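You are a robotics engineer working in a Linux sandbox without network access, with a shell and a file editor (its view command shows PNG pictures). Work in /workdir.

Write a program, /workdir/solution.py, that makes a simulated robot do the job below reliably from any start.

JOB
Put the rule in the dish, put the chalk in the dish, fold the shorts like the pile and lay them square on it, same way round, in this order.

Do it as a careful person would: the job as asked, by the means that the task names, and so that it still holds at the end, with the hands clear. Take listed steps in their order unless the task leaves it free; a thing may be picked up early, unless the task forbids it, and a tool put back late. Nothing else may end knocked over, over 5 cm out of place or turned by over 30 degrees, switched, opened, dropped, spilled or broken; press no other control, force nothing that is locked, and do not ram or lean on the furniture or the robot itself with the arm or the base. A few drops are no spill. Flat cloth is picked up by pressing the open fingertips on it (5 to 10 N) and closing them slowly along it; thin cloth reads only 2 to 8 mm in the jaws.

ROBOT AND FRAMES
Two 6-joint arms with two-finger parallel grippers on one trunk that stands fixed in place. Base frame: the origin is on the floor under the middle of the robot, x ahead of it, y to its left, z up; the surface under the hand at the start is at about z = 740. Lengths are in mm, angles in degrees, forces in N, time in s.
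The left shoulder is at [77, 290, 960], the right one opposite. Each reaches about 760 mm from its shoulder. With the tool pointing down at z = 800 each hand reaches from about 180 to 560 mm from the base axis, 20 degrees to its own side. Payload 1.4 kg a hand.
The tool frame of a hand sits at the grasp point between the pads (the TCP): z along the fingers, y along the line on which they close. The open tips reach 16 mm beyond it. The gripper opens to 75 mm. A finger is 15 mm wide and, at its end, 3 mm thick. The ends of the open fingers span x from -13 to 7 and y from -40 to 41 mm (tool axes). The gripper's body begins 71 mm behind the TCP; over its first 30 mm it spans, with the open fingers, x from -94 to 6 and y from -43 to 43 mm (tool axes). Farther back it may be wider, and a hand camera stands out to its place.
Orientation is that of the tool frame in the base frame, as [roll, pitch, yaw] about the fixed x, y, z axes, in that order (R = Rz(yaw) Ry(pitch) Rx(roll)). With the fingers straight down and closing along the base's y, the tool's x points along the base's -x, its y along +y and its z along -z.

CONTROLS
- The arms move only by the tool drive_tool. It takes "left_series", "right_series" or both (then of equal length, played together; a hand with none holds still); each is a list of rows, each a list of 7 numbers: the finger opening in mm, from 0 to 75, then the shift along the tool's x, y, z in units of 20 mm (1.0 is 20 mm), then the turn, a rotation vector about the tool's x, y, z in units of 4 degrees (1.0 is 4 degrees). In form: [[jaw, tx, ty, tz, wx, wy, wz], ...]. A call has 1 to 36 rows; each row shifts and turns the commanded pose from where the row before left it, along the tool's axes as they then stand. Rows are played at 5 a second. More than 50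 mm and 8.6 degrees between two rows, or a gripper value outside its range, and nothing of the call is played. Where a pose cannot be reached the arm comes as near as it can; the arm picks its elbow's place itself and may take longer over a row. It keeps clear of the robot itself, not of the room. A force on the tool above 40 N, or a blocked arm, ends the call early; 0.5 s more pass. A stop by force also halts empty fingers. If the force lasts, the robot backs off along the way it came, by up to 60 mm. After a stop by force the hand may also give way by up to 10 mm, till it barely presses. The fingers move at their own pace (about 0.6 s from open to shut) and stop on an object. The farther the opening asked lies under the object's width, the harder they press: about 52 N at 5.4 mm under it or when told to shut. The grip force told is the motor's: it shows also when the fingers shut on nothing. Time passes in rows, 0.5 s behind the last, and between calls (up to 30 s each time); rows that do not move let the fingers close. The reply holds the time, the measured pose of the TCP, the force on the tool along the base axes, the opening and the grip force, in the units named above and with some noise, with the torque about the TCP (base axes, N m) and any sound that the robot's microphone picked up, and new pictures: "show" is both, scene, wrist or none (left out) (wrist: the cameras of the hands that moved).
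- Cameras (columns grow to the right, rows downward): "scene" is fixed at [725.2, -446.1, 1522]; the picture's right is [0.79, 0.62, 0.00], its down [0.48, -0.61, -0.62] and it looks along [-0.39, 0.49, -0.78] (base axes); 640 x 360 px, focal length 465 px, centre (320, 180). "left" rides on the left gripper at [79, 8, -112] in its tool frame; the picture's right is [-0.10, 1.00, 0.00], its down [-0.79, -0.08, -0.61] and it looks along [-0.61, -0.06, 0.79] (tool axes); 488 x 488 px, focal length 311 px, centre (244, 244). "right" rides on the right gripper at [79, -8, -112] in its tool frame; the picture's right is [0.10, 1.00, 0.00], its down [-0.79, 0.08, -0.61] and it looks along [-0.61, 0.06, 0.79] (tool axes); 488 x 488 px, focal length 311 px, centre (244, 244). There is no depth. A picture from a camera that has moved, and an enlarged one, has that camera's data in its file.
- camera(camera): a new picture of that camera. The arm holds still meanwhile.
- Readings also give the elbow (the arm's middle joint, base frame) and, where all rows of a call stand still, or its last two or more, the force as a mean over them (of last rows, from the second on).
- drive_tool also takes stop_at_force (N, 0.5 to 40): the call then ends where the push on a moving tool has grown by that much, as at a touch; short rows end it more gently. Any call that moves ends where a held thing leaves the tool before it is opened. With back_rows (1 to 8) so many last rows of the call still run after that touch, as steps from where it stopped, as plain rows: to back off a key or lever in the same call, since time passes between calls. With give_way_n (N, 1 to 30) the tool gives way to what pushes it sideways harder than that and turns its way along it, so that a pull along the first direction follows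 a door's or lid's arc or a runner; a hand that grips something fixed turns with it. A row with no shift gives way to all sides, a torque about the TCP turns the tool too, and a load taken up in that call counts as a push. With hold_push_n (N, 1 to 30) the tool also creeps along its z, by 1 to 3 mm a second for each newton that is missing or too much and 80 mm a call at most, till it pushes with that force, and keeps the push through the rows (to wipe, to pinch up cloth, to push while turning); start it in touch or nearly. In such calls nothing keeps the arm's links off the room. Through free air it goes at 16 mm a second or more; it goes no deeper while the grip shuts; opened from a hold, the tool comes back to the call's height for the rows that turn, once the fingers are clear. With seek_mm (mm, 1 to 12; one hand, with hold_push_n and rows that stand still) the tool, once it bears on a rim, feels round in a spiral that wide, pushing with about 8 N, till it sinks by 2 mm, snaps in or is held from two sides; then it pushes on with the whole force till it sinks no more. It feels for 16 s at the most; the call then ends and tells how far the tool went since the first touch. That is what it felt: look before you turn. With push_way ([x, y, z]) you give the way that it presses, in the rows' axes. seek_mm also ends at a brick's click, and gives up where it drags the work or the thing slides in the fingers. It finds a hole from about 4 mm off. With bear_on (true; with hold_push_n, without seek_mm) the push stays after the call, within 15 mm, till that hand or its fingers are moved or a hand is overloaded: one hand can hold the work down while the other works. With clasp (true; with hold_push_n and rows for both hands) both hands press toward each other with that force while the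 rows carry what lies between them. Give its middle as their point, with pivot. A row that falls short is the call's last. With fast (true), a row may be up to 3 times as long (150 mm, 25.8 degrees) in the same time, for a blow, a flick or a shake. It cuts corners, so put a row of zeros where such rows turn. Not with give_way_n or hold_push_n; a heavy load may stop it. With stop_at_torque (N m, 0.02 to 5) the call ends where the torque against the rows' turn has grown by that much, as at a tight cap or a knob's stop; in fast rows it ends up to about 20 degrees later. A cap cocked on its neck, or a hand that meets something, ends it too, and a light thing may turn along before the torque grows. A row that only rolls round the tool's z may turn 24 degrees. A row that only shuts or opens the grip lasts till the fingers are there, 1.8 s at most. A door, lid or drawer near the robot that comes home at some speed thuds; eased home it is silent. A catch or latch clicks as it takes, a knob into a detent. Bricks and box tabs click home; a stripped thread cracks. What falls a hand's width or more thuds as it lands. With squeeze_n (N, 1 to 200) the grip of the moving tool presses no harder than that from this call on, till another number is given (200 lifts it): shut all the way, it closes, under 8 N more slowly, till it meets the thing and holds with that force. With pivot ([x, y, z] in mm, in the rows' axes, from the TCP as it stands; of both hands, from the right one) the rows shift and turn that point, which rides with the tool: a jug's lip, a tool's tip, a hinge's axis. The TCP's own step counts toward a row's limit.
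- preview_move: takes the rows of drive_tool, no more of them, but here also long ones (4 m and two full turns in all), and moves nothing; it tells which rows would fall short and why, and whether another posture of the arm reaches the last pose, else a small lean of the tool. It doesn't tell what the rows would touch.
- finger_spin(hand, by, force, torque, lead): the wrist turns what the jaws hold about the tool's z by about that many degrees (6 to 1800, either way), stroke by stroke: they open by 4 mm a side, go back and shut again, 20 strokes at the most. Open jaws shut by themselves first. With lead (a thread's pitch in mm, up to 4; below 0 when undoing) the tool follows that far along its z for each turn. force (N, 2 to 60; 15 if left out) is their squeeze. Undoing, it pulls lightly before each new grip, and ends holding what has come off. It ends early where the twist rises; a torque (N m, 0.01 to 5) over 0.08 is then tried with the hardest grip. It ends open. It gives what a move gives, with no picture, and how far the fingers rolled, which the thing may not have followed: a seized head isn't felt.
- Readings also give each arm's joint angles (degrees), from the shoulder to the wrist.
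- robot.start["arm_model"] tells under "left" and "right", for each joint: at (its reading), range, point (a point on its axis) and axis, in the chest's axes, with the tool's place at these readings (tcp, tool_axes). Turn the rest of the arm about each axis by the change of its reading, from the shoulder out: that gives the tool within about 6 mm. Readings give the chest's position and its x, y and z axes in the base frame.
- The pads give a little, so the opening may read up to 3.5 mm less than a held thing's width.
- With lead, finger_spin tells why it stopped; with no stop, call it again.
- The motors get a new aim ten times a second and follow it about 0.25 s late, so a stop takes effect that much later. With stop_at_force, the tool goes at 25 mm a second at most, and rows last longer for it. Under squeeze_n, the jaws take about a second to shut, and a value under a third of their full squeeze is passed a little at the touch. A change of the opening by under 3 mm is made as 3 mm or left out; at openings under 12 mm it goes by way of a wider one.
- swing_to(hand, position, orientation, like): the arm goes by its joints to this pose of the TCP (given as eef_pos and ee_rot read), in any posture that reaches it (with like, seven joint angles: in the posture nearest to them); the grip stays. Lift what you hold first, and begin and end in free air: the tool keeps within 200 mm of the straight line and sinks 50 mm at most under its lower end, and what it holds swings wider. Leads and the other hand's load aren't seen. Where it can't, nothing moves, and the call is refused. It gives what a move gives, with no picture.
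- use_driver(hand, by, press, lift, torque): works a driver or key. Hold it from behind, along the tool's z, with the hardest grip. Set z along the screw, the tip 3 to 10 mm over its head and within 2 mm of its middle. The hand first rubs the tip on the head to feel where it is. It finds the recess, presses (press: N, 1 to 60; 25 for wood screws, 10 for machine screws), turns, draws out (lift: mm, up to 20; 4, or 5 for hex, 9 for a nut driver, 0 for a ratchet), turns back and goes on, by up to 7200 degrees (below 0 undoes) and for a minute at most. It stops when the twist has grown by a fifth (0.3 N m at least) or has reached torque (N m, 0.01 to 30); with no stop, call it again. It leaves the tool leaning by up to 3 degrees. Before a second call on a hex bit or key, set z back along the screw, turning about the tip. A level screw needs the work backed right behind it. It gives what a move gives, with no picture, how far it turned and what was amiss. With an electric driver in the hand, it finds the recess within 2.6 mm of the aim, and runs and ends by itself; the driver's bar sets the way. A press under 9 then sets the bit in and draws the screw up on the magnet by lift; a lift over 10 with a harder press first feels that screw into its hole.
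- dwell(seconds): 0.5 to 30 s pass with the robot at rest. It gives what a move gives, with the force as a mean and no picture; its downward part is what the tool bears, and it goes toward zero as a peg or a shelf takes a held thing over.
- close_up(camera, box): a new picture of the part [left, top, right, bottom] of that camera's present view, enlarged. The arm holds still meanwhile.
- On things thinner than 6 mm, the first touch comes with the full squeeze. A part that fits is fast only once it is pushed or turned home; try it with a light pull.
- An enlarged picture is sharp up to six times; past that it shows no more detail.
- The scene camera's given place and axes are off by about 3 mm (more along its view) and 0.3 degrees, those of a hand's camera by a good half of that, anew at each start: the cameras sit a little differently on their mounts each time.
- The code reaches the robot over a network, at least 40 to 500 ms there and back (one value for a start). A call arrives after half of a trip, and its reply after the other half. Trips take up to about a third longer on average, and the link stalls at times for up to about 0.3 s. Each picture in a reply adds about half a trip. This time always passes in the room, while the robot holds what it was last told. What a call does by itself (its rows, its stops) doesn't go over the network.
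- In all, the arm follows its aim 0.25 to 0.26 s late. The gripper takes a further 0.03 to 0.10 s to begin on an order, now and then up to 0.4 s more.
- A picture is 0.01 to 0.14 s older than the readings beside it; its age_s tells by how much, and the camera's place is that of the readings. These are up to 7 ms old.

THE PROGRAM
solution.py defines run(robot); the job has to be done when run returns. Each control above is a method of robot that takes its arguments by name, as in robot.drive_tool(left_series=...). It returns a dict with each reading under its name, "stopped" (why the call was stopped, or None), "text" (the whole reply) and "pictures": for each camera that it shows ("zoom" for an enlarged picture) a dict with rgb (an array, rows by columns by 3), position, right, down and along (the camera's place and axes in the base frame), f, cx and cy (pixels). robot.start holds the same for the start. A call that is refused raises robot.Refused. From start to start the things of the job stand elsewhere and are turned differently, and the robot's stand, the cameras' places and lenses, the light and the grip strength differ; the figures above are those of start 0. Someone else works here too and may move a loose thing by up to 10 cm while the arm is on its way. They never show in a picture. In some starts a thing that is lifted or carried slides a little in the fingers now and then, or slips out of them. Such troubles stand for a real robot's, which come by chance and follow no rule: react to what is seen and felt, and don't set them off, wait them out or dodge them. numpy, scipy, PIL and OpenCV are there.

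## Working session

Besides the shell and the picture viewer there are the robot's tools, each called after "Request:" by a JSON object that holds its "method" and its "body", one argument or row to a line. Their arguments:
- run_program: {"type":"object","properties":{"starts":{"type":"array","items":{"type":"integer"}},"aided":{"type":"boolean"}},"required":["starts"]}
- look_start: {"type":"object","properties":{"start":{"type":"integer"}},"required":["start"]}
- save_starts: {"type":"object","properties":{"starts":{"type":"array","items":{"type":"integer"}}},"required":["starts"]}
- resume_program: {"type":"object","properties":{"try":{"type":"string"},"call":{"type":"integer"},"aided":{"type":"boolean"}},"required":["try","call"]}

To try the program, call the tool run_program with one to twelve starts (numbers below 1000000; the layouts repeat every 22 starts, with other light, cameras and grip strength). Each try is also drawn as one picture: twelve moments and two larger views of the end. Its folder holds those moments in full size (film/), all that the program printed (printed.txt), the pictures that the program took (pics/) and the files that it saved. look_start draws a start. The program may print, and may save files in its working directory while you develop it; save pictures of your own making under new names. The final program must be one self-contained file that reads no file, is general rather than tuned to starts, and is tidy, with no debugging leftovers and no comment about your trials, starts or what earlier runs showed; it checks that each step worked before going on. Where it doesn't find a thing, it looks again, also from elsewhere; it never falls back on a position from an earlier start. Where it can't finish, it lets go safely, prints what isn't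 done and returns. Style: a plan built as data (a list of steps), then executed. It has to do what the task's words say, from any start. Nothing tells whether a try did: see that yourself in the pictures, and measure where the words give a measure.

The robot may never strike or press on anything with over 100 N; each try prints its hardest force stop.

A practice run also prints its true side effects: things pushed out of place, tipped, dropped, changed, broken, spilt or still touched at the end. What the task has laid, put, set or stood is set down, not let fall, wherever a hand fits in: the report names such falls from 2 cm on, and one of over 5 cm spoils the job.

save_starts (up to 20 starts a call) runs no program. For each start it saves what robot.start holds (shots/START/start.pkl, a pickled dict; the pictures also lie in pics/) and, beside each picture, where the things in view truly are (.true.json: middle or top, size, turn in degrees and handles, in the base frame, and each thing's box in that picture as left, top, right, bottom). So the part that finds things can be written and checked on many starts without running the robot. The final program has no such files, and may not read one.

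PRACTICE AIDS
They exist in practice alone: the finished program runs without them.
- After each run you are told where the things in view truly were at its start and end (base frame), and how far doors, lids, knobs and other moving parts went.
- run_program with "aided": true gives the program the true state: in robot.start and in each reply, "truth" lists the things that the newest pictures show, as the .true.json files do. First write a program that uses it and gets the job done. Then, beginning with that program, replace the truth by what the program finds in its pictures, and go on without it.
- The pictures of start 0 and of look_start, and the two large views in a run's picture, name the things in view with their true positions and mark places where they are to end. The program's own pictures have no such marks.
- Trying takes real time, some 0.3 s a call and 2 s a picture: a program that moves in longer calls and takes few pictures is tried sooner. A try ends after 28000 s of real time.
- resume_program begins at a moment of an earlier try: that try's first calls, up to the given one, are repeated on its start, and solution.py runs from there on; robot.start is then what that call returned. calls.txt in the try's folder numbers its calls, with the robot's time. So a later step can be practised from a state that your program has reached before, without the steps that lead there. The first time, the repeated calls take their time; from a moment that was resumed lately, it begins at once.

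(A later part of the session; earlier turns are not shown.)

```bash
cd /workdir && cat src/a_head.py src/b_arm.py src/d_hands.py
```

```text
"""Puts the rule and the chalk in the dish, folds the shorts like the pile and lays them on it.

Lengths are in mm. Angles of hands and things are in degrees, joint angles in radians. All
poses are true poses in the base frame: the arms' joint offsets are found first, from pictures.
"""
from collections import namedtuple
from itertools import product

import cv2
import numpy as np
from scipy.ndimage import gaussian_filter1d
from scipy.optimize import least_squares, minimize
from scipy.spatial import cKDTree
from scipy.spatial.transform import Rotation

TABLE = 740.                   # height of the table top
WORKSPACE = np.array([[120., -1100.], [960., 520.]])
PLATE = (180., 885.)           # the robot's mounting plate, with a margin: below this x and this z
FINGER = 16.                   # how far the fingertips reach beyond the TCP
UP = np.array([0., 0., 1.])
SIDES = ('left', 'right')

Pose = namedtuple('Pose', 'tip axes jaw')
Thing = namedtuple('Thing', 'name hues length width height')

RULE = Thing('rule', (38, 62), 125., 16., 22.)
CHALK = Thing('chalk', (200, 245), 75., 22., 22.)
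DISH = Thing('dish', (0, 34), 170., 120., 28.)
CLOTH_HUES = (62, 125)
DISH_FLOOR = 4.                # above the table
GRIP_HEIGHT = 6.               # of the fingertips above a small thing's foot
FINGER_ROOM = 34.              # that a finger needs between the shorts and the dish
TOW_ROOM = 500.                # that a tow needs between the spine of the shorts and that of the pile
TOW_REACH = 695.               # how far from its foot an arm can hold cloth with the hand leaning out
TRAILER_LENGTH = 238.          # towed shorts follow the grip like a trailer of this length,
TRAILER_SKEW = 8.              # which runs straight when pulled by this much off their diagonal,
TRAILER_CLIMB = -8.            # and turns by this much as it climbs the pile
HEM_CLEARANCE = -45.           # the grip crosses the pile's spine this near its end, so the hems miss that corner
EDGE_BITES = [(56, 44)] * 3 + [(66, 56)] * 2      # jaw opening, and cloth within it
FOLDING_PLACE = (445, -28), -5     # with the crotch here and so turned, both hands reach both sides of the fold
CARRY_HEIGHT = 45.             # by which a small thing is lifted

# Poses in free air, as fingertip x, y, z and yaw, pitch, roll. The survey's bend each joint both ways.
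PARKED = dict(left=(290, 300, 1000, 0, 12, 0), right=(270, -600, 980, -50, 12, 0))
SURVEY = dict(
    left=[(290, 30, 1040, 25, -35, -45), (260, 10, 1070, 50, -15, -30), (290, -40, 1070, -65, 25, 30),
          (310, 20, 840, -50, 40, -30), (430, -40, 920, -145, -35, 35), (560, 70, 870, -115, 30, 40),
          (450, 110, 1060, -130, 5, 25), (300, 250, 990, -95, 30, 25)],
    right=[(280, -360, 950, -10, 0, 20), (260, -20, 880, -5, 5, -15), (250, -160, 940, 110, -35, -35),
           (520, -210, 870, 90, 5, 0), (410, -380, 940, 90, -25, -25), (510, -380, 1060, 95, 10, -30),
           (500, -220, 980, -80, 0, 15), (350, -260, 960, -115, -20, 40)])


class Failed(Exception):
    """A step that cannot be finished."""


# ---------------------------------------------------------------- geometry

def wrap(angle, full=360.):
    return (angle + full / 2) % full - full / 2


def heading(vector):
    return np.degrees(np.arctan2(vector[1], vector[0]))


def norm(vectors):
    return np.linalg.norm(vectors, axis=-1)


def raised(points, z):
    """Points of the plan at height z."""
    points = np.asarray(points, float)
    return np.concatenate([points, np.broadcast_to(z, points.shape[:-1])[..., None]], -1)


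def tool_axes(yaw, pitch=0., roll=0.):
    """Fingers down and closing across yaw; pitch leans the tips along yaw, roll to its left."""
    angles = np.stack(np.broadcast_arrays(yaw, roll, np.negative(pitch)), -1)
    return Rotation.from_euler('ZXY', angles, degrees=True).as_matrix() @ np.diag([-1., 1., -1.])


def backed(pose, back=0., up=0., jaw=None):
    """A pose drawn back along the fingers and raised."""
    return Pose(pose.tip - back * pose.axes[:, 2] + up * UP, pose.axes, jaw)


def chain(screws, amounts):
    """The rigid motion (turn, shift) of a chain of joints, and where its screws then lie."""
    turn, shift, moved = np.eye(3), np.zeros(3), []
    for screw, amount in zip(screws, amounts):
        axis, slide = screw[:3], screw[3:]
        moved.append(np.r_[turn @ axis, turn @ slide + np.cross(shift, turn @ axis)])
        step = Rotation.from_rotvec(axis * amount).as_matrix()
        shift = shift + turn @ ((np.eye(3) - step) @ np.cross(axis, slide) if axis.any() else slide * amount)
        turn = turn @ step
    return turn, shift, np.array(moved)


def free_screws(centre):
    """Three slides and three turns about a point."""
    return np.block([[np.zeros((3, 3)), np.eye(3)], [np.eye(3), np.cross(centre, np.eye(3))]])


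class Frame:
    """A place and a direction on the table: u runs along the direction, v to its left."""

    def __init__(self, origin, angle):
        self.origin, self.angle = np.array(origin, float), float(angle)
        self.u = np.array([np.cos(np.radians(angle)), np.sin(np.radians(angle))])
        self.v = np.array([-self.u[1], self.u[0]])
        self.axes = np.array([self.u, self.v])

    def world(self, points):
        return self.origin + np.asarray(points, float) @ self.axes

    def local(self, points):
        return (np.asarray(points, float)[..., :2] - self.origin) @ self.axes.T

    def moved(self, u=0., v=0., turn=0.):
        return Frame(self.world([u, v]), self.angle + turn)


# ---------------------------------------------------------------- arms

class Arm:
    """Kinematics and state of one arm.

    Its error is what the readings leave out: a shift and turn of its foot, an offset of each
    joint, and a shift and turn of its camera. The joints also sag under the hand's weight.
    """

    spread = np.r_[7, 4, 2, np.radians([.4, 1.2, .6, .1, 1.2, .3, 2, 1.7, 2]), [1.5] * 3, np.radians([.2] * 3)]
    jitter = np.r_[[.8] * 3, np.radians([.12] * 3)]
    softness = np.radians([0, .23, -.32, .96, .79, 1.74]) / 300      # per mm of lever
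    camera, gaze = np.array([79., 0., -128.]), np.array([-.39, 0., .92])      # from the tips, tool axes
    hull = np.array([[106, y, -138] for y in (-25, 25)] + [[-44, y, -216] for y in (-45, 45)]
                    + [[x, y, -87] for x in (-94, 6) for y in (-43, 43)], float)

    def __init__(self, start, side):
        model = start['arm_model'][side]
        real = norm(model['axis']) > .5
        chest = UP * round(start['chest position'][2])
        axis = np.array(model['axis'])[real]
        axis /= norm(axis)[:, None]
        point = np.array(model['point'])[real] + chest
        self.side, self.error = side, np.zeros(18)
        self.limits = np.radians(model['range'])[real]
        self.foot, self.screws = free_screws(point[0]), np.c_[axis, np.cross(point, axis)]
        self.home_joints = np.radians(model['at'])[real]
        self.home_axes = Rotation.from_matrix(np.transpose(model['tool_axes'])).as_matrix()
        self.home_tip = model['tcp'] + chest + FINGER * self.home_axes[:, 2]

        wrist = point[5] + axis[5] * (axis[5] @ (point[4] - point[5]))
        self.wrist = self.home_axes.T @ (wrist - self.home_tip)
        self.base, self.knots = point[0, :2], point[1:4]
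        self.shoulder = norm(point[1, :2] - self.base), point[1, 2]
        self.links = norm(np.diff([point[1], point[2], point[3], wrist], axis=0))
        fingers = self.home_axes[:, 2]
        self.senses = np.sign([axis[0, 2], 1, 1, 1, axis[4] @ np.cross(fingers, axis[1]), axis[5] @ fingers])
        self.zeros = np.zeros(6)
        self.zeros = self.home_joints - self.inverse(self.home_tip, self.home_axes)[0]
        self.read(start)
        self.command = self.joints

    def read(self, reply):
        axes = Rotation.from_euler('xyz', reply[self.side + '_ee_rot'], degrees=True).as_matrix()
        self.joints = self.inverse(reply[self.side + '_eef_pos'] + FINGER * axes[:, 2], axes)[0]
        self.width = reply[self.side + '_gripper_width']
        self.load = reply[self.side + '_ft_force'][2]

    def forward(self, joints):
        turn, shift, _ = chain(self.screws, joints - self.home_joints)
        return turn @ self.home_tip + shift, turn @ self.home_axes

    def inverse(self, tip, axes):
        """Joint angles for (stacked) poses, and how many mm of stretch the arm has left."""
        wrist = tip + axes @ self.wrist
        swivel = np.arctan2(wrist[..., 1] - self.base[1], wrist[..., 0] - self.base[0])
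        out = np.stack([np.cos(swivel), np.sin(swivel), 0 * swivel], -1)
        fingers = axes[..., 2]
        pitch = np.arctan2((fingers * out).sum(-1), -fingers[..., 2])
        swing = np.arcsin(np.clip((fingers * np.cross(UP, out)).sum(-1), -1, 1))
        hinge = out * np.cos(pitch)[..., None] + UP * np.sin(pitch)[..., None]
        roll = np.arctan2((axes[..., 1] * hinge).sum(-1), -(axes[..., 0] * hinge).sum(-1))
        upper, fore, hand = self.links
        ahead = norm(wrist[..., :2] - self.base) - self.shoulder[0] - hand * np.sin(pitch)
        above = wrist[..., 2] - self.shoulder[1] + hand * np.cos(pitch)
        span = np.hypot(ahead, above)
        elbow = np.arccos(np.clip((span ** 2 - upper ** 2 - fore ** 2) / (2 * upper * fore), -1, 1))
        lean = np.arctan2(ahead, above) - np.arctan2(fore * np.sin(elbow), upper + fore * np.cos(elbow))
        joints = np.stack([swivel, lean, elbow, np.pi - pitch - lean - elbow, swing, roll], -1)
        return wrap(joints * self.senses + self.zeros, 2 * np.pi), upper + fore - span

    def solve(self, tip, axes):
        """The readings at which the hand truly has this pose, and the room (mm or degrees) to a limit."""
        turn, shift, _ = chain(self.foot, self.error[:6])
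        joints, stretch = self.inverse((tip - shift) @ turn, turn.T @ axes)
        joints = joints - self.error[6:12]
        room = np.degrees(np.minimum(joints - self.limits[:, 0], self.limits[:, 1] - joints))
        return joints, np.minimum(room.min(-1), stretch)

    def sag(self, joints):
        turn, shift, screws = chain(self.screws, joints - self.home_joints)
        return -self.softness * (np.cross(screws[:, :3], turn @ self.home_tip + shift) + screws[:, 3:])[:, 2]

    def true(self, joints):
        """The pose that the hand truly has at these readings."""
        turn, shift, _ = chain(self.foot, self.error[:6])
        tip, axes = self.forward(joints + self.error[6:12] + self.sag(joints))
        return Pose(turn @ tip + shift, turn @ axes, None)

    def rebase(self, shift):
        """Notes that the commanded pose lies elsewhere than was thought."""
        tip, axes = self.forward(self.command)
        self.command = self.inverse(tip + shift, axes)[0]

    def camera_chain(self, place):
        """The screws through which the error moves the camera as it now stands, and their sag."""
        turn, shift, screws = chain(self.screws, self.joints - self.home_joints)
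        axes = (turn @ self.home_axes).T
        mount = np.block([[np.zeros((3, 3)), axes], [axes, np.cross(place, axes)]])
        return np.r_[self.foot, screws, mount], np.r_[np.zeros(6), self.sag(self.joints), np.zeros(6)]

    def lean(self, tip, yaw, pitch=0., roll=0., level=1., room=8., floor=TABLE + 18):
        """The pitch and roll nearest to the given ones with which the hand gets to tip, or None.

        level is how much more the roll counts than the pitch; the hand's body stays above floor.
        """
        pitches, rolls = (grid.ravel() for grid in np.meshgrid(pitch + np.arange(-60, 61, 2.),
                                                               roll + np.arange(-60, 61, 2.)))
        axes = tool_axes(yaw, pitches, rolls)
        x, _, z = (tip + self.hull @ axes.transpose(0, 2, 1)).T
        fits = (self.solve(tip, axes)[1] > room) & (z > np.where(x < PLATE[0], PLATE[1], floor)).all(0)
        strain = np.maximum(25 - self.inverse(tip, axes)[1], 0)      # a straight arm misreads its forces
        best = np.where(fits, (pitches - pitch) ** 2 + level * (rolls - roll) ** 2 + strain ** 2 / 2, np.inf).argmin()
        return (pitches[best], rolls[best]) if fits.any() else None

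    def reach(self, tip, yaw, pitch=0., roll=0., jaw=None, short=0, **terms):
        """A pose at tip that leans as nearly as asked. If need be, it stays short of tip by up to that much."""
        inward = raised(Frame(self.base, heading(self.base - tip[:2])).u, 0)
        for by in range(0, short + 1, 5):
            lean = self.lean(tip + by * inward, yaw, pitch, roll, **terms)
            if lean:
                return Pose(tip + by * inward, tool_axes(yaw, *lean), jaw)
        raise Failed(f'the {self.side} hand cannot reach {tip.round()}')

    def aim(self, target, place, other):
        """A pose in free air, clear of the other arm, whose camera looks at target from near place, or None."""
        yaws, pitches, rolls, scales = (grid.ravel() for grid in np.meshgrid(
            np.arange(-180, 180, 10.), np.arange(-45, 46, 7.5), np.arange(-45, 46, 7.5), [.8, 1., 1.25, 1.6]))
        axes = tool_axes(yaws, pitches, rolls)
        cameras = target - axes @ self.gaze * (norm(place - target) * scales)[:, None]
        tips = cameras - axes @ self.camera
        joints, room = self.solve(tips, axes)
        parts = np.stack([tips, cameras, tips + axes @ self.wrist])
        free = ((room > 12) & (parts[..., 2] > TABLE + 120).all(0) & (parts[..., 0] > PLATE[0] + 30).all(0)
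                & (cKDTree(other.balls()[:, :3]).query(parts)[0] > 170).all(0))
        best = np.where(free, norm(cameras - place) + 12 * norm(joints - self.joints), np.inf).argmin()
        return Pose(tips[best], axes[best], 75.) if free.any() else None

    def balls(self):
        """Spheres (x, y, z, radius) that roughly cover the arm as it now stands."""
        knots = [turn @ point + shift for count, point in enumerate(self.knots, 1)
                 for turn, shift, _ in [chain(self.screws[:count], self.joints - self.home_joints)]]
        tip, axes = self.forward(self.joints)
        knots += [tip + axes @ self.wrist, tip + axes @ [-44, 0, -150]]
        limbs = raised(np.linspace(knots[:-1], knots[1:], 9).reshape(-1, 3), 48.)
        back = np.tile(np.linspace(0, 110, 16), 2)
        radii, signs = 5 + .2 * back, np.repeat([1, -1], 16)
        fingers = np.c_[-.08 * back, signs * (self.width / 2 + radii - 4), -back, radii]
        hand = np.r_[fingers, [[-12, y, -105, 30] for y in range(-45, 46, 15)]]
        return np.r_[limbs, np.c_[tip + hand[:, :3] @ axes.T, hand[:, 3]]]

    def between(self, first, last, count, by_joints):
        """The joint readings along a way in count equal parts, both ends included."""
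        parts = np.linspace(0, 1, count + 1)[:, None]
        if by_joints:
            way = self.solve(*first[:2])[0] * (1 - parts) + self.solve(*last[:2])[0] * parts
        else:
            turn = Rotation.from_matrix(first.axes.T @ last.axes).as_rotvec()
            axes = first.axes @ Rotation.from_rotvec(turn * parts).as_matrix()
            way = self.solve(first.tip * (1 - parts) + last.tip * parts, axes)[0]
        way = way - self.sag(way[0]) * (1 - parts) - self.sag(way[-1]) * parts
        return np.clip(way, self.limits[:, 0] + .02, self.limits[:, 1] - .02)

    def steps(self, way):
        """The shifts (mm) and turns (degrees) of the TCP, in its own axes, along joint readings."""
        tips, axes = map(np.array, zip(*map(self.forward, way)))
        shifts = np.einsum('nji,nj->ni', axes[:-1], np.diff(tips - FINGER * axes[..., 2], axis=0))
        return shifts, Rotation.from_matrix(axes[:-1].transpose(0, 2, 1) @ axes[1:]).as_rotvec(degrees=True)

    def count(self, first, last, step, by_joints):
        """How many rows of at most step mm a way takes."""
        shifts, turns = self.steps(self.between(first, last, 12, by_joints))
        return int(12 * max(norm(shifts).max() / step, norm(turns).max() / 7)) + 1


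# ---------------------------------------------------------------- moving

class Hands:
    """Moves both arms in true poses and takes pictures."""

    def __init__(self, robot):
        self.robot, self.scene = robot, FixedCamera()
        self.arms = {side: Arm(robot.start, side) for side in SIDES}
        self.jaws = {side: 75. for side in SIDES}

    def pose(self, side):
        return self.arms[side].true(self.arms[side].joints)

    def aimed(self, side):
        """The pose that a hand was last told to take."""
        return self.arms[side].true(self.arms[side].command)

    def holds(self, side, least=1.):
        return self.jaws[side] == 0 and self.arms[side].width > least

    def look(self, *cameras):
        balls = np.vstack([arm.balls() for arm in self.arms.values()])
        return [Sight(self.robot.camera(camera=name)['pictures'][name], self.arms.get(name, self.scene), balls)
                for name in cameras]

    def look_at(self, side, target, offset):
        """Takes a picture of target from about that far off, if the hand can get there."""
        pose = self.arms[side].aim(target, target + offset, self.arms[SIDES[side == 'left']])
        if pose is None:
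            return []
        self.travel(**{side: pose})
        return self.look(side)

    def play(self, rows, **options):
        """Plays rows of any number. Tells why they stopped early, if so."""
        for first in range(0, len(next(iter(rows.values()))), 36):
            reply = self.robot.drive_tool(**{side + '_series': series[first:first + 36]
                                             for side, series in rows.items()}, **options)
            for arm in self.arms.values():
                arm.read(reply)
            if reply['stopped']:
                break
        for arm in map(self.arms.get, rows):
            if reply['stopped'] or 'out of reach' in reply['text'] and np.abs(arm.joints - arm.command).max() > .07:
                arm.command = arm.joints
            elif 'hold_push_n' in options:
                arm.rebase(UP * (arm.forward(arm.joints)[0] - arm.forward(arm.command)[0]))
        return reply['stopped']

    def move(self, keys, step=30., by_joints=False, rest=0, **options):
        """Drives the hands through their lists of key poses, in step, then lets them rest for some rows."""
        keys = {side: [self.aimed(side), *poses] for side, poses in keys.items()}
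        counts = np.max([[self.arms[side].count(first, last, step, by_joints) for first, last in zip(poses, poses[1:])]
                         for side, poses in keys.items()], axis=0)
        rows = {}
        for side, poses in keys.items():
            arm, way, jaws = self.arms[side], [self.arms[side].command], []
            for first, last, count in zip(poses, poses[1:], counts):
                self.jaws[side] = self.jaws[side] if last.jaw is None else float(last.jaw)
                way += list(arm.between(first, last, count, by_joints)[1:])
                jaws += [self.jaws[side]] * count
            shifts, turns = arm.steps(way + way[-1:] * rest)
            rows[side] = np.c_[jaws + jaws[-1:] * rest, shifts / 20, turns / 4].tolist()
            arm.command = way[-1]
        return self.play(rows, **options)

    def travel(self, **goals):
        """Swings the hands through free air."""
        if self.move({side: [goal] for side, goal in goals.items()}, 38., by_joints=True):
            raise Failed('a hand was stopped on its way')

    def settle(self, step=30., **goals):
        """Goes straight to poses in free air, and makes up for what the soft joints stay behind."""
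        for _ in range(3):
            stopped = self.move({side: [goal] for side, goal in goals.items()}, step, rest=3)
            misses = {side: self.pose(side).tip - goal.tip for side, goal in goals.items()}
            if stopped or max(map(norm, misses.values())) < 4.5:
                return stopped
            for side, miss in misses.items():
                self.arms[side].rebase(.6 * miss)

    def grip(self, side, jaw, rows=4, **options):
        self.jaws[side] = float(jaw)
        return self.play({side: [[self.jaws[side]] + [0.] * 6] * rows}, **options)

    def pressing(self, side, force):
        """The options of a call in which the hand presses down with this force."""
        return dict(hold_push_n=force, push_way=(-self.pose(side).axes[2]).tolist())

    def touch(self, side, force):
        """Lets the hand sink until it bears on something."""
        for _ in range(6):
            height = self.pose(side).tip[2]
            self.grip(side, self.jaws[side], 3, **self.pressing(side, force))
            if height - self.pose(side).tip[2] < 4:
                return
        raise Failed(f'the {side} hand finds nothing under it')

    def withdraw(self, *sides):
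        """Draws open hands back along their fingers, and up."""
        self.move({side: [backed(self.aimed(side), 40, 15), backed(self.aimed(side), 60, 70)] for side in sides})

    def park(self, *sides):
        self.travel(**{side: Pose(np.array(PARKED[side][:3]), tool_axes(*PARKED[side][3:]), 75) for side in sides})
```

```bash
cd /workdir && cat src/c_vision.py src/e_things.py
```

```text
# ---------------------------------------------------------------- pictures

Rim = namedtuple('Rim', 'points normals slopes blur')


class FixedCamera:
    """The scene camera: its error is a small shift and turn."""

    spread = np.r_[[3.] * 3, np.radians([.3] * 3)]
    jitter = spread / 100

    def __init__(self):
        self.error = np.zeros(6)

    def camera_chain(self, place):
        return free_screws(place), np.zeros(6)


class Sight:
    """A picture, sorted into cloth, bare table and bright colours, with its camera's true place."""

    def __init__(self, picture, holder, balls):
        self.holder, self.slack = holder, np.zeros(6)
        self.focal, self.centre = picture['f'], np.array([picture['cx'], picture['cy']])
        self.read_place = np.array(picture['position'])
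        self.read_axes = np.c_[picture['right'], picture['down'], picture['along']]
        screws, self.sag = holder.camera_chain(self.read_place)
        self.screws = np.r_[screws, free_screws(self.read_place)]
        self.correct()

        image = cv2.GaussianBlur(picture['rgb'].astype(np.float32), (0, 0), .9)
        pale = image.min(-1)
        white = np.median(image[pale >= np.percentile(pale, 94)], axis=0)
        if white.min() < .8 * white.max():
            white = np.full(3, 210, np.float32)
        self.hue, self.saturation, self.value = cv2.split(cv2.cvtColor(image / white, cv2.COLOR_RGB2HSV))
        self.cloth = self.coloured(CLOTH_HUES, .16, .08) & (self.saturation < .7)
        robot = np.zeros(pale.shape, np.uint8)
        for (right, down, depth), radius in zip((balls[:, :3] - self.read_place) @ self.read_axes, balls[:, 3]):
            if depth > radius:
                middle = self.centre + self.focal * np.array([right, down]) / depth
                cv2.circle(robot, middle.astype(int).tolist(), int(self.focal * radius / depth), 1, -1)
        self.bare = (self.saturation < .2) & (self.value > .36) & ~self.coloured(CLOTH_HUES, .06) & (robot == 0)

    def correct(self):
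        turn, shift, _ = chain(self.screws, np.r_[self.holder.error + self.sag, self.slack])
        self.place, self.axes = turn @ self.read_place + shift, turn @ self.read_axes

    def coloured(self, hues, saturation=.42, value=.15):
        mask = (self.hue >= hues[0]) & (self.hue < hues[1]) & (self.saturation > saturation) & (self.value > value)
        return cv2.morphologyEx(mask.astype(np.uint8), cv2.MORPH_OPEN, np.ones((3, 3))) > 0

    def ground(self, pixels, z):
        """Where the rays through these pixels meet the level z."""
        rays = raised((pixels + .5 - self.centre) / self.focal, 1.) @ self.axes.T
        return self.place[:2] + rays[..., :2] * (z - self.place[2]) / np.minimum(rays[..., 2:], -.01)

    def pixels(self, points):
        seen = (points - self.place) @ self.axes
        return self.centre - .5 + self.focal * seen[..., :2] / np.maximum(seen[..., 2:], 1.)

    @staticmethod
    def at(mask, pixels):
        column, row = np.moveaxis(np.round(pixels).astype(int), -1, 0)
        inside = (row >= 0) & (row < mask.shape[0]) & (column >= 0) & (column < mask.shape[1])
        return inside & mask[row * inside, column * inside]

    def rim(self, z, doubt=2.5, radius=3.):
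        """Where cloth borders on the bare table, for rounded edges at height z, give or take doubt."""
        pixels, outward = [np.zeros((0, 2))], [np.zeros((0, 2))]
        for contour in cv2.findContours(self.cloth.astype(np.uint8), cv2.RETR_LIST, cv2.CHAIN_APPROX_NONE)[0]:
            if len(contour) > 60:
                line = gaussian_filter1d(contour[:, 0].astype(float), 2.5, axis=0, mode='wrap')
                normal = (np.roll(line, -2, 0) - np.roll(line, 2, 0))[:, ::-1] * [-1, 1]
                normal /= norm(normal)[:, None] + 1e-9
                clear = self.at(self.bare, line + 4 * normal) | self.at(self.bare, line + 7 * normal)
                pixels.append((line + .5 * normal)[clear][::3])
                outward.append(normal[clear][::3])
        pixels, outward = np.vstack(pixels), np.vstack(outward)
        points = self.ground(pixels, z)
        normals = (self.ground(pixels + outward[:, ::-1] * [-1, 1], z) - points)[:, ::-1] * [-1, 1]
        normals /= norm(normals)[:, None] + 1e-9
        grain = ((self.ground(pixels + outward, z) - points) * normals).sum(1)
        normals *= np.sign(grain)[:, None]
        slopes = ((points - self.place[:2]) * normals).sum(1) / (self.place[2] - z)
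        points = points - normals * (radius * (np.hypot(1, slopes) - 1))[:, None]
        blur = np.sqrt(1 + (.6 * grain) ** 2 + (doubt * slopes) ** 2)
        good = (np.abs(slopes) < 2.5) & (np.abs(grain) < 6)
        return Rim(points[good], normals[good], slopes[good], blur[good])

    def box(self, thing, z=TABLE):
        """The frame of a thing that stands at height z, if the picture shows all of it."""
        mask = cv2.morphologyEx(self.coloured(thing.hues).astype(np.uint8), cv2.MORPH_CLOSE, np.ones((5, 5)))
        parts = sorted(cv2.findContours(mask, cv2.RETR_EXTERNAL, cv2.CHAIN_APPROX_SIMPLE)[0],
                       key=cv2.contourArea, reverse=True)[:3]
        for contour in parts + [np.vstack(parts[:count]) for count in range(2, len(parts) + 1)]:
            hull = cv2.convexHull(contour)[:, 0]
            low, high = (self.ground(hull, level).astype(np.float32) for level in (z, z + thing.height))
            area, shared = cv2.intersectConvexConvex(low, high)
            if area > 0:
                middle, (length, width), angle = cv2.minAreaRect(shared)
                if length < width:
                    length, width, angle = width, length, angle + 90
                frame = Frame(middle, wrap(angle, 180))
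                if shared[:, 0, 0].min() < PLATE[0] - 10 and .75 * thing.length < length < thing.length:
                    frame, length = frame.moved(u=(length - thing.length) / 2), thing.length    # end under the plate
                if (-14 < length - thing.length < 10 and abs(width - thing.width) < 9
                        and (WORKSPACE[0] < middle).all() and (middle < WORKSPACE[1]).all()):
                    return frame
        return None

    def shows(self, thing, frame):
        """Whether the thing's colour is seen along much of the place where it is thought to lie."""
        line = frame.world(np.linspace([-thing.length / 2, 0], [thing.length / 2, 0], 20))
        return self.at(self.coloured(thing.hues), self.pixels(raised(line, TABLE + thing.height * .7))).mean() > .55

    def agrees(self, thing, frame):
        """Whether the picture shows no bare table where the thing is thought to stand, and it nowhere else."""
        half = np.array([thing.length, thing.width]) / 2
        inner = frame.world(np.mgrid[-1:1:15j, -1:1:15j].reshape(2, -1).T * (half - 8))
        pixels = np.argwhere(self.coloured(thing.hues))[::7, ::-1]
        beyond = np.min([(np.abs(frame.local(self.ground(pixels, z))) - half).max(1)
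                         for z in (TABLE, TABLE + thing.height / 2, TABLE + thing.height)], axis=0)
        return (len(pixels) > 50 and ((beyond > 9) & (beyond < 120)).mean() < .02
                and self.at(self.bare, self.pixels(raised(inner, TABLE + thing.height))).mean() < .03)


def pairs(rim, points, normals, gate):
    """For each point of a rim, the nearest given point that faces the same way, and whether it is near."""
    distance, nearest = cKDTree(np.c_[points, normals * gate * 1.5]).query(np.c_[rim.points, rim.normals * gate * 1.5])
    return nearest, distance < gate + 6


def calibrate(sights, within=None, gates=(50, 40, 30, 20, 12, 8, 5, 5)):
    """Finds the errors of arms and scene camera that make all sights agree on the cloth's outline."""
    holders = list(dict.fromkeys(sight.holder for sight in sights))
    parts = [holder.error for holder in holders] + [sight.slack for sight in sights]
    spread = np.concatenate([holder.spread for holder in holders] + [sight.holder.jitter for sight in sights])
    columns = np.split(np.arange(len(spread)), np.cumsum([len(part) for part in parts])[:-1])
    for gate in gates:
        views = []
        for index, sight in enumerate(sights):
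            rim = sight.rim(TABLE + 4)
            if within is not None:
                rim = Rim(*(part[within(rim.points)] for part in rim))
            if len(rim.points) > 10:
                plane = raised(rim.normals, rim.slopes)
                own = np.r_[columns[holders.index(sight.holder)], columns[len(holders) + index]]
                effects = np.zeros((len(plane), len(spread)))
                effects[:, own] = np.c_[np.cross(raised(rim.points, TABLE + 4), plane), plane] @ sight.screws.T
                views.append((rim, effects))
        matrix, pull = np.diag(spread ** -2), -np.concatenate(parts) / spread ** 2
        for index, (rim, effects) in enumerate(views):
            for other, other_effects in views[:index]:
                nearest, near = pairs(rim, other.points, other.normals, gate)
                misses = ((rim.points - other.points[nearest]) * rim.normals).sum(1)
                noise = rim.blur ** 2 + other.blur[nearest] ** 2
                weights = near / (noise + misses ** 2 * noise / (noise + gate ** 2 / 9)) / (3 * len(views))
                rows = effects - other_effects[nearest]
                matrix += rows.T @ (rows * weights[:, None])
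                pull -= rows.T @ (misses * weights)
        change = np.linalg.solve(matrix, pull)
        for part, own in zip(parts, columns):
            part += change[own]
        for sight in sights:
            sight.correct()


def patches(sights, z=TABLE + 4, cell=2.):
    """The outlines of the patches of cloth that the sights show at height z, the largest first."""
    plan = np.stack(np.meshgrid(*(np.arange(low, high, cell) for low, high in WORKSPACE.T)), -1)
    points, votes = raised(plan, z), 0.
    for sight in sights:
        pixels = sight.pixels(points)
        sharpness = (sight.focal * (sight.place[2] - z) / norm(points - sight.place) ** 2) ** 2
        votes += sharpness * (sight.at(sight.cloth, pixels) * 1. - sight.at(sight.bare, pixels))
    mask = cv2.morphologyEx((votes > 0).astype(np.uint8), cv2.MORPH_OPEN, np.ones((5, 5)))
    contours = sorted(cv2.findContours(mask, cv2.RETR_EXTERNAL, cv2.CHAIN_APPROX_NONE)[0], key=cv2.contourArea)
    return [WORKSPACE[0] + cell * gaussian_filter1d(contour[:, 0].astype(float), 1.5, axis=0, mode='wrap')
            for contour in contours[::-1] if cv2.contourArea(contour) * cell ** 2 > 15000]


def outward(outline):
    """The outward normals of a closed outline."""
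    normals = (np.roll(outline, -3, 0) - np.roll(outline, 3, 0))[:, ::-1] * [-1, 1]
    return normals / norm(normals)[:, None] * np.sign((normals * (outline - outline.mean(0))).sum())


def straight(first, last):
    """The points of a straight edge and its normals, which point to its left."""
    points = np.linspace(first, last, int(norm(np.subtract(last, first)) / 2) + 2)
    return points, np.tile(Frame(first, heading(points[1] - points[0])).v, (len(points), 1))


def track(sights, frame, edges, z, doubt=2.5, rise=1., least_slope=-3., first_gate=40., trust=(40., 40., 10.)):
    """Moves a frame till its edges (points, normals) lie on the rims of cloth that the sights show.

    The edges lie at height z, all of them give or take rise, each one give or take doubt.
    trust is how far the frame's u, v and angle may be off beforehand.
    Returns the frame, how unsure these three still are, and the edges' height.
    """
    points, normals = (np.vstack(part) for part in zip(*edges))
    rim = Rim(*(np.concatenate(part) for part in zip(*(sight.rim(z, doubt) for sight in sights))))
    rim = Rim(*(part[rim.slopes > least_slope] for part in rim))
    moved, prior = np.zeros(4), np.diag(np.r_[trust, rise] ** -2.)
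    for gate in np.geomspace(first_gate, 5, 9):
        seen = rim._replace(points=frame.local(rim.points - moved[3] * rim.slopes[:, None] * rim.normals),
                            normals=rim.normals @ frame.axes.T)
        nearest, near = pairs(seen, points, normals, gate)
        on, facing = points[nearest], normals[nearest]
        misses = ((seen.points - on) * facing).sum(1)
        weights = near / (rim.blur ** 2 + misses ** 2 * rim.blur ** 2 / (rim.blur ** 2 + gate ** 2 / 9)) / 10
        rows = np.c_[facing, np.radians(on[:, 0] * facing[:, 1] - on[:, 1] * facing[:, 0]), rim.slopes]
        unsure = np.linalg.inv(prior + rows.T @ (rows * weights[:, None]))
        change = unsure @ (rows.T @ (misses * weights) - prior @ moved)
        frame, moved = frame.moved(*change[:3]), moved + change
    return frame, np.sqrt(np.diag(unsure))[:3], z + moved[3]


class Shorts:
    """The shape of shorts that lie open, in a frame at the crotch with u toward the waist."""

    def __init__(self, outline):
        tree, middle = cKDTree(outline), outline.mean(0)

        def lopsided(guess):
            frame = Frame(middle, guess[0]).moved(v=guess[1])
            return np.minimum(tree.query(frame.world(frame.local(outline[::4]) * [1, -1]))[0], 20).mean()

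        first = min(((angle, 0.) for angle in range(-90, 90, 3)), key=lopsided)
        fit = minimize(lopsided, first, method='Nelder-Mead', options=dict(initial_simplex=first + 3 * np.eye(3, 2)))
        frame = Frame(middle, fit.x[0]).moved(v=fit.x[1])
        local = frame.local(outline)
        self.frame = frame.moved(u=local[np.abs(local[:, 1]) < 4, 0].min())
        self.points = self.frame.local(outline)
        self.normals = outward(self.points)
        self.waist = np.median(self.points[(self.normals[:, 0] > .9) & (np.abs(self.points[:, 1]) < 150), 0])
        self.width = np.abs(self.points[:, 1]).max()
        seam = self.points[(self.normals[:, 1] > .6) & (self.points[:, 1] > self.width / 2)]
        self.seam = seam[np.argsort(seam[:, 0])]
        self.hem = self.seam[0, 0]
        self.lie_open = fit.fun < 6 and self.hem < -80 and abs(self.frame.angle) < 35

    def side(self, u):
        """How far the left side seam lies from the middle line."""
        return np.interp(u, *self.seam.T)

    def right_half(self):
        keep = self.points[:, 1] < -110
        return self.points[keep], self.normals[keep]


# ---------------------------------------------------------------- looking the table over

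class Job:
    """The hands, and what is known of the table."""

    def __init__(self, robot):
        self.hands = Hands(robot)
        self.places = {}      # last seen frame of each small thing
        self.in_dish = []     # those that have been put in the dish
        self.shorts = None    # their shape
        self.frame = None     # where they lie
        self.grips = {}       # where the hands are to take them
        self.pile = None


def look_at_corners(hands, outline, inset=110):
    sights = []
    for side, sign in zip(SIDES, (1, -1)):
        for ahead in (-1, 1):
            corner = raised(outline[(outline @ [ahead, sign]).argmax()], TABLE)
            sights += hands.look_at(side, corner, [-inset * ahead, -inset * sign, 330])
        hands.park(side)
    return sights


def survey(job):
    """Looks the table over from many postures, which also tells how far the arms' readings are off."""
    hands = job.hands
    hands.park(*SIDES)
    sights = hands.look('scene', *SIDES)
    for side in SIDES:
        for view in SURVEY[side]:
            hands.travel(**{side: Pose(np.array(view[:3]), tool_axes(*view[3:]), 75)})
            sights += hands.look(side)
        hands.park(side)
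    calibrate(sights)
    for inset in (110, 200):
        outline = next(iter(patches(sights)), None)
        if outline is None:
            raise Failed('no cloth is to be seen')
        sights += look_at_corners(hands, outline, inset)
        tree = cKDTree(patches(sights)[0])
        calibrate(sights, lambda points: tree.query(points)[0] < 15, (12, 8, 5, 5))
        job.shorts = Shorts(patches(sights)[0])
        if job.shorts.lie_open:
            job.frame = job.shorts.frame
            for thing in (RULE, CHALK, DISH):
                job.places[thing] = spot(sights, thing)
            return
    raise Failed('the shorts do not lie open and flat with their legs toward the robot')


# ---------------------------------------------------------------- rule and chalk

Hold = namedtuple('Hold', 'pitch along')


def spot(sights, thing, z=TABLE):
    """Where the nearest of the sights that show a thing whole has it, or None."""
    seen = [(norm(raised(frame.origin, z) - sight.place) / sight.focal, frame)
            for sight in sights for frame in [sight.box(thing, z)] if frame]
    return min(seen, key=lambda pair: pair[0])[1] if seen else None


def find(job, *things):
    """Looks for things with the empty left hand: where they were last seen, then all over the table."""
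    found = {}
    for thing in things:
        last = job.places[thing]
        targets = ([last.origin] if last else []) + [(x, y) for y in (200, -50) for x in (330, 600)]
        views = [(target, offset) for target in targets for offset in ([-80, 0, 330], [60, -130, 330])]
        while thing not in found:
            if not views:
                raise Failed(f'the {thing.name} is not to be seen')
            target, offset = views.pop(0)
            sights = job.hands.look_at('left', raised(target, TABLE), offset) + job.hands.look('scene')
            found.update({other: frame for other in things for frame in [spot(sights, other)] if frame})
    job.places.update(found)


def corners_in_dish(job, thing):
    """A thing's corners in the frame of the dish, or None if it does not lie within it."""
    corners = np.array([[1, 1], [1, -1], [-1, 1], [-1, -1]]) * [thing.length / 2, thing.width / 2]
    corners = job.places[DISH].local(job.places[thing].world(corners))
    return corners if (np.abs(corners) < [DISH.length / 2, DISH.width / 2]).all() else None


def grasp(arm, frame, z, alongs=(0,), pitch=0.):
    """The least leaning pose whose fingers close across frame, and how it holds what lies there."""
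    choices = []
    for way in (frame, frame.moved(turn=180)):
        for along in alongs:
            tip = raised(way.world([along, 0]), z)
            lean = arm.lean(tip, way.angle, pitch, level=3., floor=z + 20)
            if lean:
                pose = Pose(tip, tool_axes(way.angle, *lean), None)
                twist = np.degrees(arm.solve(tip, pose.axes)[0][5])
                cost = (lean[0] - pitch) ** 2 + 3 * lean[1] ** 2 + 2 * along ** 2 + (twist / 8) ** 2
                choices.append((cost, pose, Hold(lean[0], along)))
    if not choices:
        raise Failed(f'the left hand cannot reach {frame.origin.round()}')
    return min(choices, key=lambda choice: choice[0])[1:]


def pick_up(job, thing):
    """Closes in on a thing under the hand's eye and lifts it. Tells how it is held, or None."""
    hands, arm = job.hands, job.hands.arms['left']
    alongs = np.linspace(-1, 1, 7) * (thing.length / 2 - 12)
    floor = TABLE + (0 if corners_in_dish(job, thing) is None else DISH_FLOOR)
    for attempt in range(4):
        aimed = job.places[thing]
        pose, hold = grasp(arm, aimed, floor + GRIP_HEIGHT, alongs)
        tilt = abs(pose.axes[2, 1])
        hands.travel(left=backed(pose, 60, 60, 75))
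        hands.move(dict(left=[backed(pose, 20, 20 + 40 * tilt)]), rest=2)
        sight = hands.look('left')[0]
        job.places[thing] = sight.box(thing, floor) or aimed
        if norm(job.places[thing].origin - aimed.origin) < 12:
            break
    if not sight.shows(thing, job.places[thing]):
        return None
    opening = thing.width + 28 - 12 * tilt
    pose = Pose(pose.tip + raised(job.places[thing].origin - aimed.origin, 0), pose.axes, opening)
    hands.settle(left=backed(pose, 0, 24 + tilt * opening / 2, opening))
    if not hands.move(dict(left=[backed(pose, 0, tilt * opening / 3)]), 10., stop_at_force=25):
        hands.grip('left', 0, 7, squeeze_n=30)
        lifted = backed(hands.aimed('left'), 0, CARRY_HEIGHT)
        if -5 < arm.width - thing.width < 10 and not hands.move(dict(left=[lifted]), 15.) and hands.holds('left', 10):
            return hold
    return None


def lower_into_dish(job, thing, side, hold):
    """Carries the held thing low over the table and lowers it lengthwise into one side of the dish."""
    hands, arm = job.hands, job.hands.arms['left']
    start = hands.aimed('left')
    for _ in range(3):
        dish = job.places[DISH]
        outward_by = np.clip(PLATE[0] + DISH.length / 2 - dish.origin[0], 0, (DISH.length - thing.length) / 2 - 10)
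        place = dish.moved(outward_by, side * DISH.width / 5.2)
        pose, placing = grasp(arm, place, TABLE + DISH_FLOOR + GRIP_HEIGHT, [hold.along], hold.pitch)
        dip = abs(np.sin(np.radians(hold.pitch - placing.pitch))) * (thing.length / 2 + abs(hold.along))
        stopped = hands.move(dict(left=[backed(pose, 0, CARRY_HEIGHT + dip)]), 22., by_joints=True, rest=2)
        if stopped or not hands.holds('left', 10):
            return
        if hands.look('left')[0].agrees(DISH, dish):
            job.places[thing] = place
            hands.settle(12., left=backed(pose, 0, 14 + dip))
            if dip > 4:
                # Held lightly, a slanting thing swivels flat in the fingers as its low end meets the dish.
                hands.move(dict(left=[backed(pose, 0, 3)]), 6., squeeze_n=6)
            return
        if hands.move(dict(left=[start]), 22., by_joints=True):
            return
        watched = hands.look_at('right', raised(dish.origin, TABLE), [40, -280, 330]) + hands.look('scene', 'left')
        job.places[DISH] = spot(watched, DISH) or dish
        hands.park('right')


def put_in_dish(job, thing, leave_room):
    """Puts a thing in the dish, clear of what is there. With leave_room, it has to end in one half of it."""
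    hands = job.hands
    for _ in range(7):
        find(job, DISH, thing, *job.in_dish)
        corners = corners_in_dish(job, thing)
        if corners is not None and (not leave_room or np.abs(corners[:, 1].mean()) > np.ptp(corners[:, 1]) / 2):
            job.in_dish.append(thing)
            return
        taken = sum(job.places[DISH].local(job.places[other].origin)[1] for other in job.in_dish)
        hold = pick_up(job, thing)
        if hold:
            lower_into_dish(job, thing, -1 if taken >= 0 else 1, hold)
        if hands.holds('left', 10):
            hands.touch('left', 4)
        hands.grip('left', max(hands.jaws['left'], thing.width + 12))
        hands.withdraw('left')
    raise Failed(f'the {thing.name} does not get into the dish')


def check_dish(job):
    """Makes sure that what was put in the dish still lies there."""
    find(job, DISH, *job.in_dish)
    job.hands.park('left')
    for thing in job.in_dish:
        if corners_in_dish(job, thing) is None:
            raise Failed(f'the {thing.name} is no longer in the dish')
```

```bash
cd /workdir && cat dev/score.py; python3 dev/score.py 042; python3 dev/score.py 041; cat dev/t39.py
```

```text
import sys,glob,re,numpy as np
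R=[]
for d in sorted(sum([glob.glob('/workdir/runs/%s_start*'%a) for a in sys.argv[1:]],[]),key=lambda d:(d.split('/')[-1][:3],int(d.split('start')[-1]))):
    txt=open(d+'/my.txt').read(); m=re.search(r'LAID corners (\[\[.*?\]\]) own (\[\[.*?\]\]) z (\[.*?\]) top (\S+) \| seen (.*) pile est (.*)',txt); n=d.split('/')[-1].replace('_start',':')
    err=re.findall(r'Failed: .*|\w+Error.*',txt)
    if not m: print(n,'NOT LAID',err); continue
    C,O,Z=(np.array(eval(m[i])) for i in (1,2,3)); P=np.r_[C,O]; lo,hi=P.min(0),P.max(0)
    e=np.array([hi[0],-278-lo[0],hi[1],-317-lo[1]]); size=e[::2]+e[1::2]; sp=C[np.argmax(C@[-1,1])]
    ang=(np.degrees(np.arctan2(*(O[4]-sp)[::-1]))+np.degrees(np.arctan2(*(O[4]-O[2])[::-1]))-90)/2
    s1=re.search(r'S1 result hem \[ *(\S+) +(\S+) *\] waist \[ *(\S+) +(\S+) *\]',txt); s2=re.search(r'S2 result .* own (\[\[.*?\]\])',txt)
    margin=min(15-e.max(),25+e.min(),25-abs(size).max())
    print('%-7s out waist %3d crease %3d spine %3d hem %3d | size %3d %3d ang %4.1f margin %3d | under %3d top %d neck %s | S1 %s S2hem %s | %s'%(n,*e,*size,ang,margin,np.hypot(*(O[0]-O[1])),float(m[4]),O[4],s1 and [round(float(x)) for x in s1.groups()],s2 and eval(s2[1])[1],m[6].replace('  ',' ')),*err)
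    R.append([*e,*size,ang,margin])
print('mean',np.mean(R,0).round(1),'sd',np.std(R,0).round(1))
042:4   out waist   2 crease   8 spine  -7 hem  -9 | size  10 -16 ang  0.6 margin   7 | under  24 top 804 neck [  1 -10] | S1 [12, 2, -4, 5] S2hem [-85, -292] | [4.4 0.6] -0.1 277
042:7   out waist  10 crease   8 spine -10 hem -13 | size  18 -23 ang -2.9 margin   2 | under  21 top 800 neck [  9 -29] | S1 [25, -5, -8, -14] S2hem [-83, -281] | [5.2 3.3] 0.1 277
042:9   out waist   6 crease  -1 spine -12 hem  -7 | size   5 -19 ang  1.3 margin   6 | under  22 top 809 neck [ -2 -22] | S1 [26, -7, -7, -11] S2hem [-76, -269] | [-1.9 -5.4] -0.6 277
042:11  out waist  -3 crease   7 spine  -7 hem  -9 | size   4 -16 ang  1.7 margin   8 | under  28 top 806 neck [ -8 -12] | S1 [17, 10, -9, -5] S2hem [-81, -297] | [-1.5 0.8] 0.1 278
042:12  out waist  -7 crease  -2 spine  20 hem -24 | size  -9  -4 ang  4.4 margin  -5 | under  27 top 804 neck [-23  11] | S1 [17, -4, -1, -8] S2hem [-86, -303] | [-3.1 -0.2] 0.7 271
042:14  out waist  -2 crease   5 spine  -1 hem -14 | size   3 -15 ang -0.5 margin  10 | under  33 top 807 neck [-2 -2] | S1 [12, 17, -5, 16] S2hem [-75, -308] | [7.4 3.9] -0.2 279
042:16  out waist   0 crease   0 spine  -4 hem  -7 | size   0 -11 ang -0.6 margin  14 | under  14 top 812 neck [ -1 -11] | S1 [21, 2, -5, 4] S2hem [-64, -310] | [-1. -4.8] -0.0 273
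042:17  out waist  -3 crease  11 spine  -5 hem -18 | size   8 -23 ang -1.7 margin   2 | under  19 top 799 neck [ -3 -19] | S1 [20, -16, -8, -15] S2hem [-75, -285] | [-5. -4.3] -0.7 273
042:18  out waist   8 crease   8 spine   1 hem -12 | size  16 -11 ang -3.0 margin   7 | under  33 top 808 neck [  7 -17] | S1 [18, 12, -16, 9] S2hem [-79, -298] | [2.4 1.4] -0.1 275
042:19  out waist  -5 crease  15 spine  -8 hem -17 | size  10 -25 ang -1.0 margin   0 | under  17 top 800 neck [ -5 -16] | S1 [21, -7, -4, -7] S2hem [-77, -291] | [ 7.4 -0.7] -0.6 275
042:40  out waist  10 crease   3 spine -14 hem -34 | size  13 -48 ang -1.7 margin -23 | under  40 top 804 neck [ 10 -16] | S1 [27, -6, -14, 2] S2hem [-54, -274] | [-1. -2.1] -0.5 275
042:62  out waist   6 crease   2 spine  -6 hem -17 | size   8 -23 ang  0.0 margin   2 | under  30 top 810 neck [  3 -10] | S1 [10, 8, -14, 8] S2hem [-81, -294] | [-0.1 -0.3] -0.2 277
mean [  1.8   5.3  -4.4 -15.1   7.2 -19.5  -0.3   2.5] sd [ 5.7  4.9  8.4  7.5  7.  10.4  2.   9.1]
041:1   out waist   4 crease   5 spine   8 hem  -7 | size   9   1 ang  4.2 margin   7 | under  17 top 800 neck [-12   8] | S1 [21, 1, -8, 9] S2hem [-101, -315] | [ 0.8 -0. ] 0.2 277
041:3   out waist   6 crease  13 spine  -4 hem  -1 | size  19  -5 ang -3.2 margin   2 | under  27 top 807 neck [  6 -22] | S1 [9, 13, -8, 2] S2hem [-79, -302] | [-1.1 -5.3] -0.8 275
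041:4   out waist   8 crease  12 spine   5 hem -17 | size  20 -12 ang  4.5 margin   3 | under  33 top 805 neck [-10  -3] | S1 [7, 6, -15, -2] S2hem [-110, -287] | [3.5 1.4] -0.0 278
041:6   out waist   1 crease   7 spine  16 hem -18 | size   8  -2 ang  5.4 margin  -1 | under  27 top 803 neck [-18  16] | S1 [16, 14, -8, 15] S2hem [-98, -310] | [8. 1.5] -0.1 276
041:7   out waist   8 crease   2 spine  22 hem -50 | size  10 -28 ang  5.0 margin -25 | under  27 top 803 neck [-9 15] | S1 [8, 5, -7, 5] S2hem [-87, -287] | [5.6 2.8] 0.2 276
041:8   out waist   2 crease   7 spine   5 hem   5 | size   9  10 ang  3.6 margin   8 | under  47 top 806 neck [-10   1] | S1 [6, 30, -12, 28] S2hem [-97, -312] | [-0.7 -2.1] -0.1 277
041:9   out waist   6 crease   7 spine   1 hem -20 | size  13 -19 ang  2.9 margin   5 | under  32 top 806 neck [-4 -3] | S1 [24, -12, -10, -3] S2hem [-88, -289] | [-2.8 -4.4] -0.1 277
041:10  out waist   5 crease  12 spine  -8 hem   3 | size  17  -5 ang  1.3 margin   3 | under  21 top 806 neck [ -1 -17] | S1 [13, 5, -9, 1] S2hem [-101, -303] | [ 1.1 -2.2] -0.5 275
041:11  out waist   8 crease   9 spine  -1 hem -28 | size  17 -29 ang  4.4 margin  -4 | under  19 top 803 neck [ -7 -11] | S1 [17, -3, -13, -15] S2hem [-93, -278] | [-0.4 1.2] 0.1 278
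041:13  out waist   6 crease  -1 spine  -2 hem   7 | size   5   5 ang  3.7 margin   8 | under  38 top 805 neck [-8 -4] | S1 [21, 14, -14, 21] S2hem [-106, -315] | [-4.2 -2.9] 0.3 276
041:18  out waist   5 crease  -3 spine   8 hem -36 | size   2 -28 ang  2.9 margin -11 | under 176 top 806 neck [-5  8] | S1 [11, 10, -15, 6] S2hem [-66, -299] | [ 0.7 -0.7] -0.1 275
041:46  out waist   5 crease  -3 spine  -2 hem  -9 | size   2 -11 ang  1.1 margin  10 | under  26 top 806 neck [ 0 -2] | S1 [17, 11, -8, 8] S2hem [-91, -308] | [-0.2 0.2] -0.3 275
mean [  5.3   5.6   4.  -14.2  10.9 -10.2   3.    0.4] sd [ 2.1  5.5  8.2 16.8  6.  12.8  2.3  9.5]
exec(open('/workdir/dev/off.py').read())
D=pickle.load(open('/workdir/dev/watch.pkl','rb')); SH=Shorts(OUT+[400,-200])
class S:
    def __init__(s,r): s.r=Rim(*r)
    def rim(s,z,doubt): return s.r._replace(blur=np.sqrt(s.r.blur**2+(doubt*s.r.slopes)**2),points=s.r.points-(z-749)*s.r.slopes[:,None]*s.r.normals)
def dense(p):
    s=np.r_[0,np.cumsum(norm(np.diff(p[:,:2],axis=0)))]; n=max(int(s[-1]/6),2); t=np.linspace(0,s[-1],n+1); return np.c_[[np.interp(t,s,p[:,i]) for i in range(3)]].T
def sim(p,a,sl):
    for x,y in zip(p,p[1:]):
        w=np.interp(-x[1],[65,165],[0,1]); w2=np.interp(-y[1],[65,165],[0,1])
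        a+=np.degrees(norm((y-x)[:2])*np.sin(np.radians(wrap(heading(y-x)-(a+sl+180+8.5))))/238)-8*(w2-w)
    return a
def replay(d,trust=(8,40,5),rise=3.,doubt=4.,spine=150,z=749,gate=40,up=.5,body=0,shift=0):
    f=Frame(*d['pile']); g=d['grip']; sl=heading(-g); E=[]; a=None
    for (i,P,_),W in zip(d['obs'],d['watch']):
        tip=d['path'][i]; true=heading(P[4]-tip[:2])-sl
        a=true if a is None else sim(dense(d['path'][j:i+1]),a,sl); j=i; pred=a
        drawn=max(tip[2]-50,0)*up
        fr=Frame(f.world(tip[:2]),a+f.angle).moved(*g*(drawn/norm(g)-1)).moved(turn=sl+body).moved(u=-shift); diag=Frame([0,0],sl)
        edges=[(diag.local(p)+[shift,0],diag.local(n)) for p,n in straight_edges(SH,spine)]
        fr,sd,_=track([S(w[2]) for w in W],fr,edges,z,doubt=doubt,rise=rise,trust=trust,first_gate=gate)
        a=heading(f.local(fr.moved(u=shift).origin)-tip[:2])-sl; E.append((a-true,pred-true,(norm(P[4]-tip[:2])-norm(g)),tip[2],sd[1]))
    end=sim(dense(d['path'][j:]),a,sl)-(heading(d['end'][4]-d['path'][-1,:2])-sl)
    return np.array(E),end
def test(**k):
    R=[replay(d,**k) for d in D]; l=np.array([r[0][-3:,0] for r in R]); e=np.array([r[1] for r in R])
    print(k,'last3 mean',l.mean(0).round(2).tolist(),'sd',l.std(0).round(2).tolist(),'max',abs(l).max(0),'end %.2f+-%.2f max %.1f'%(e.mean(),e.std(),abs(e).max())); return R
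if __name__=='__main__':
    R=test()
    A=np.vstack([r[0] for r in R]); print([(h,A[abs(A[:,3]-h)<8,2].mean().round(1),A[abs(A[:,3]-h)<8,2].std().round(1)) for h in (28,45,60,75,90)])
    test(trust=(8,10,3)); test(trust=(8,10,3),rise=6.); test(trust=(6,8,3),rise=6.); test(trust=(6,8,3),rise=6.,gate=25); test(trust=(6,8,3),rise=6.,spine=110)
    test(trust=(6,8,3),rise=6.,spine=200); test(trust=(6,6,2),rise=6.); test(trust=(6,8,3),rise=10.); test(trust=(6,8,3),rise=6.,up=.3); test(trust=(6,8,3),rise=6.,up=.1); test(trust=(6,8,3),rise=6.,z=753)
    test(trust=(6,8,1.6),rise=6.,shift=200); test(trust=(6,10,2),rise=6.,shift=360)
```

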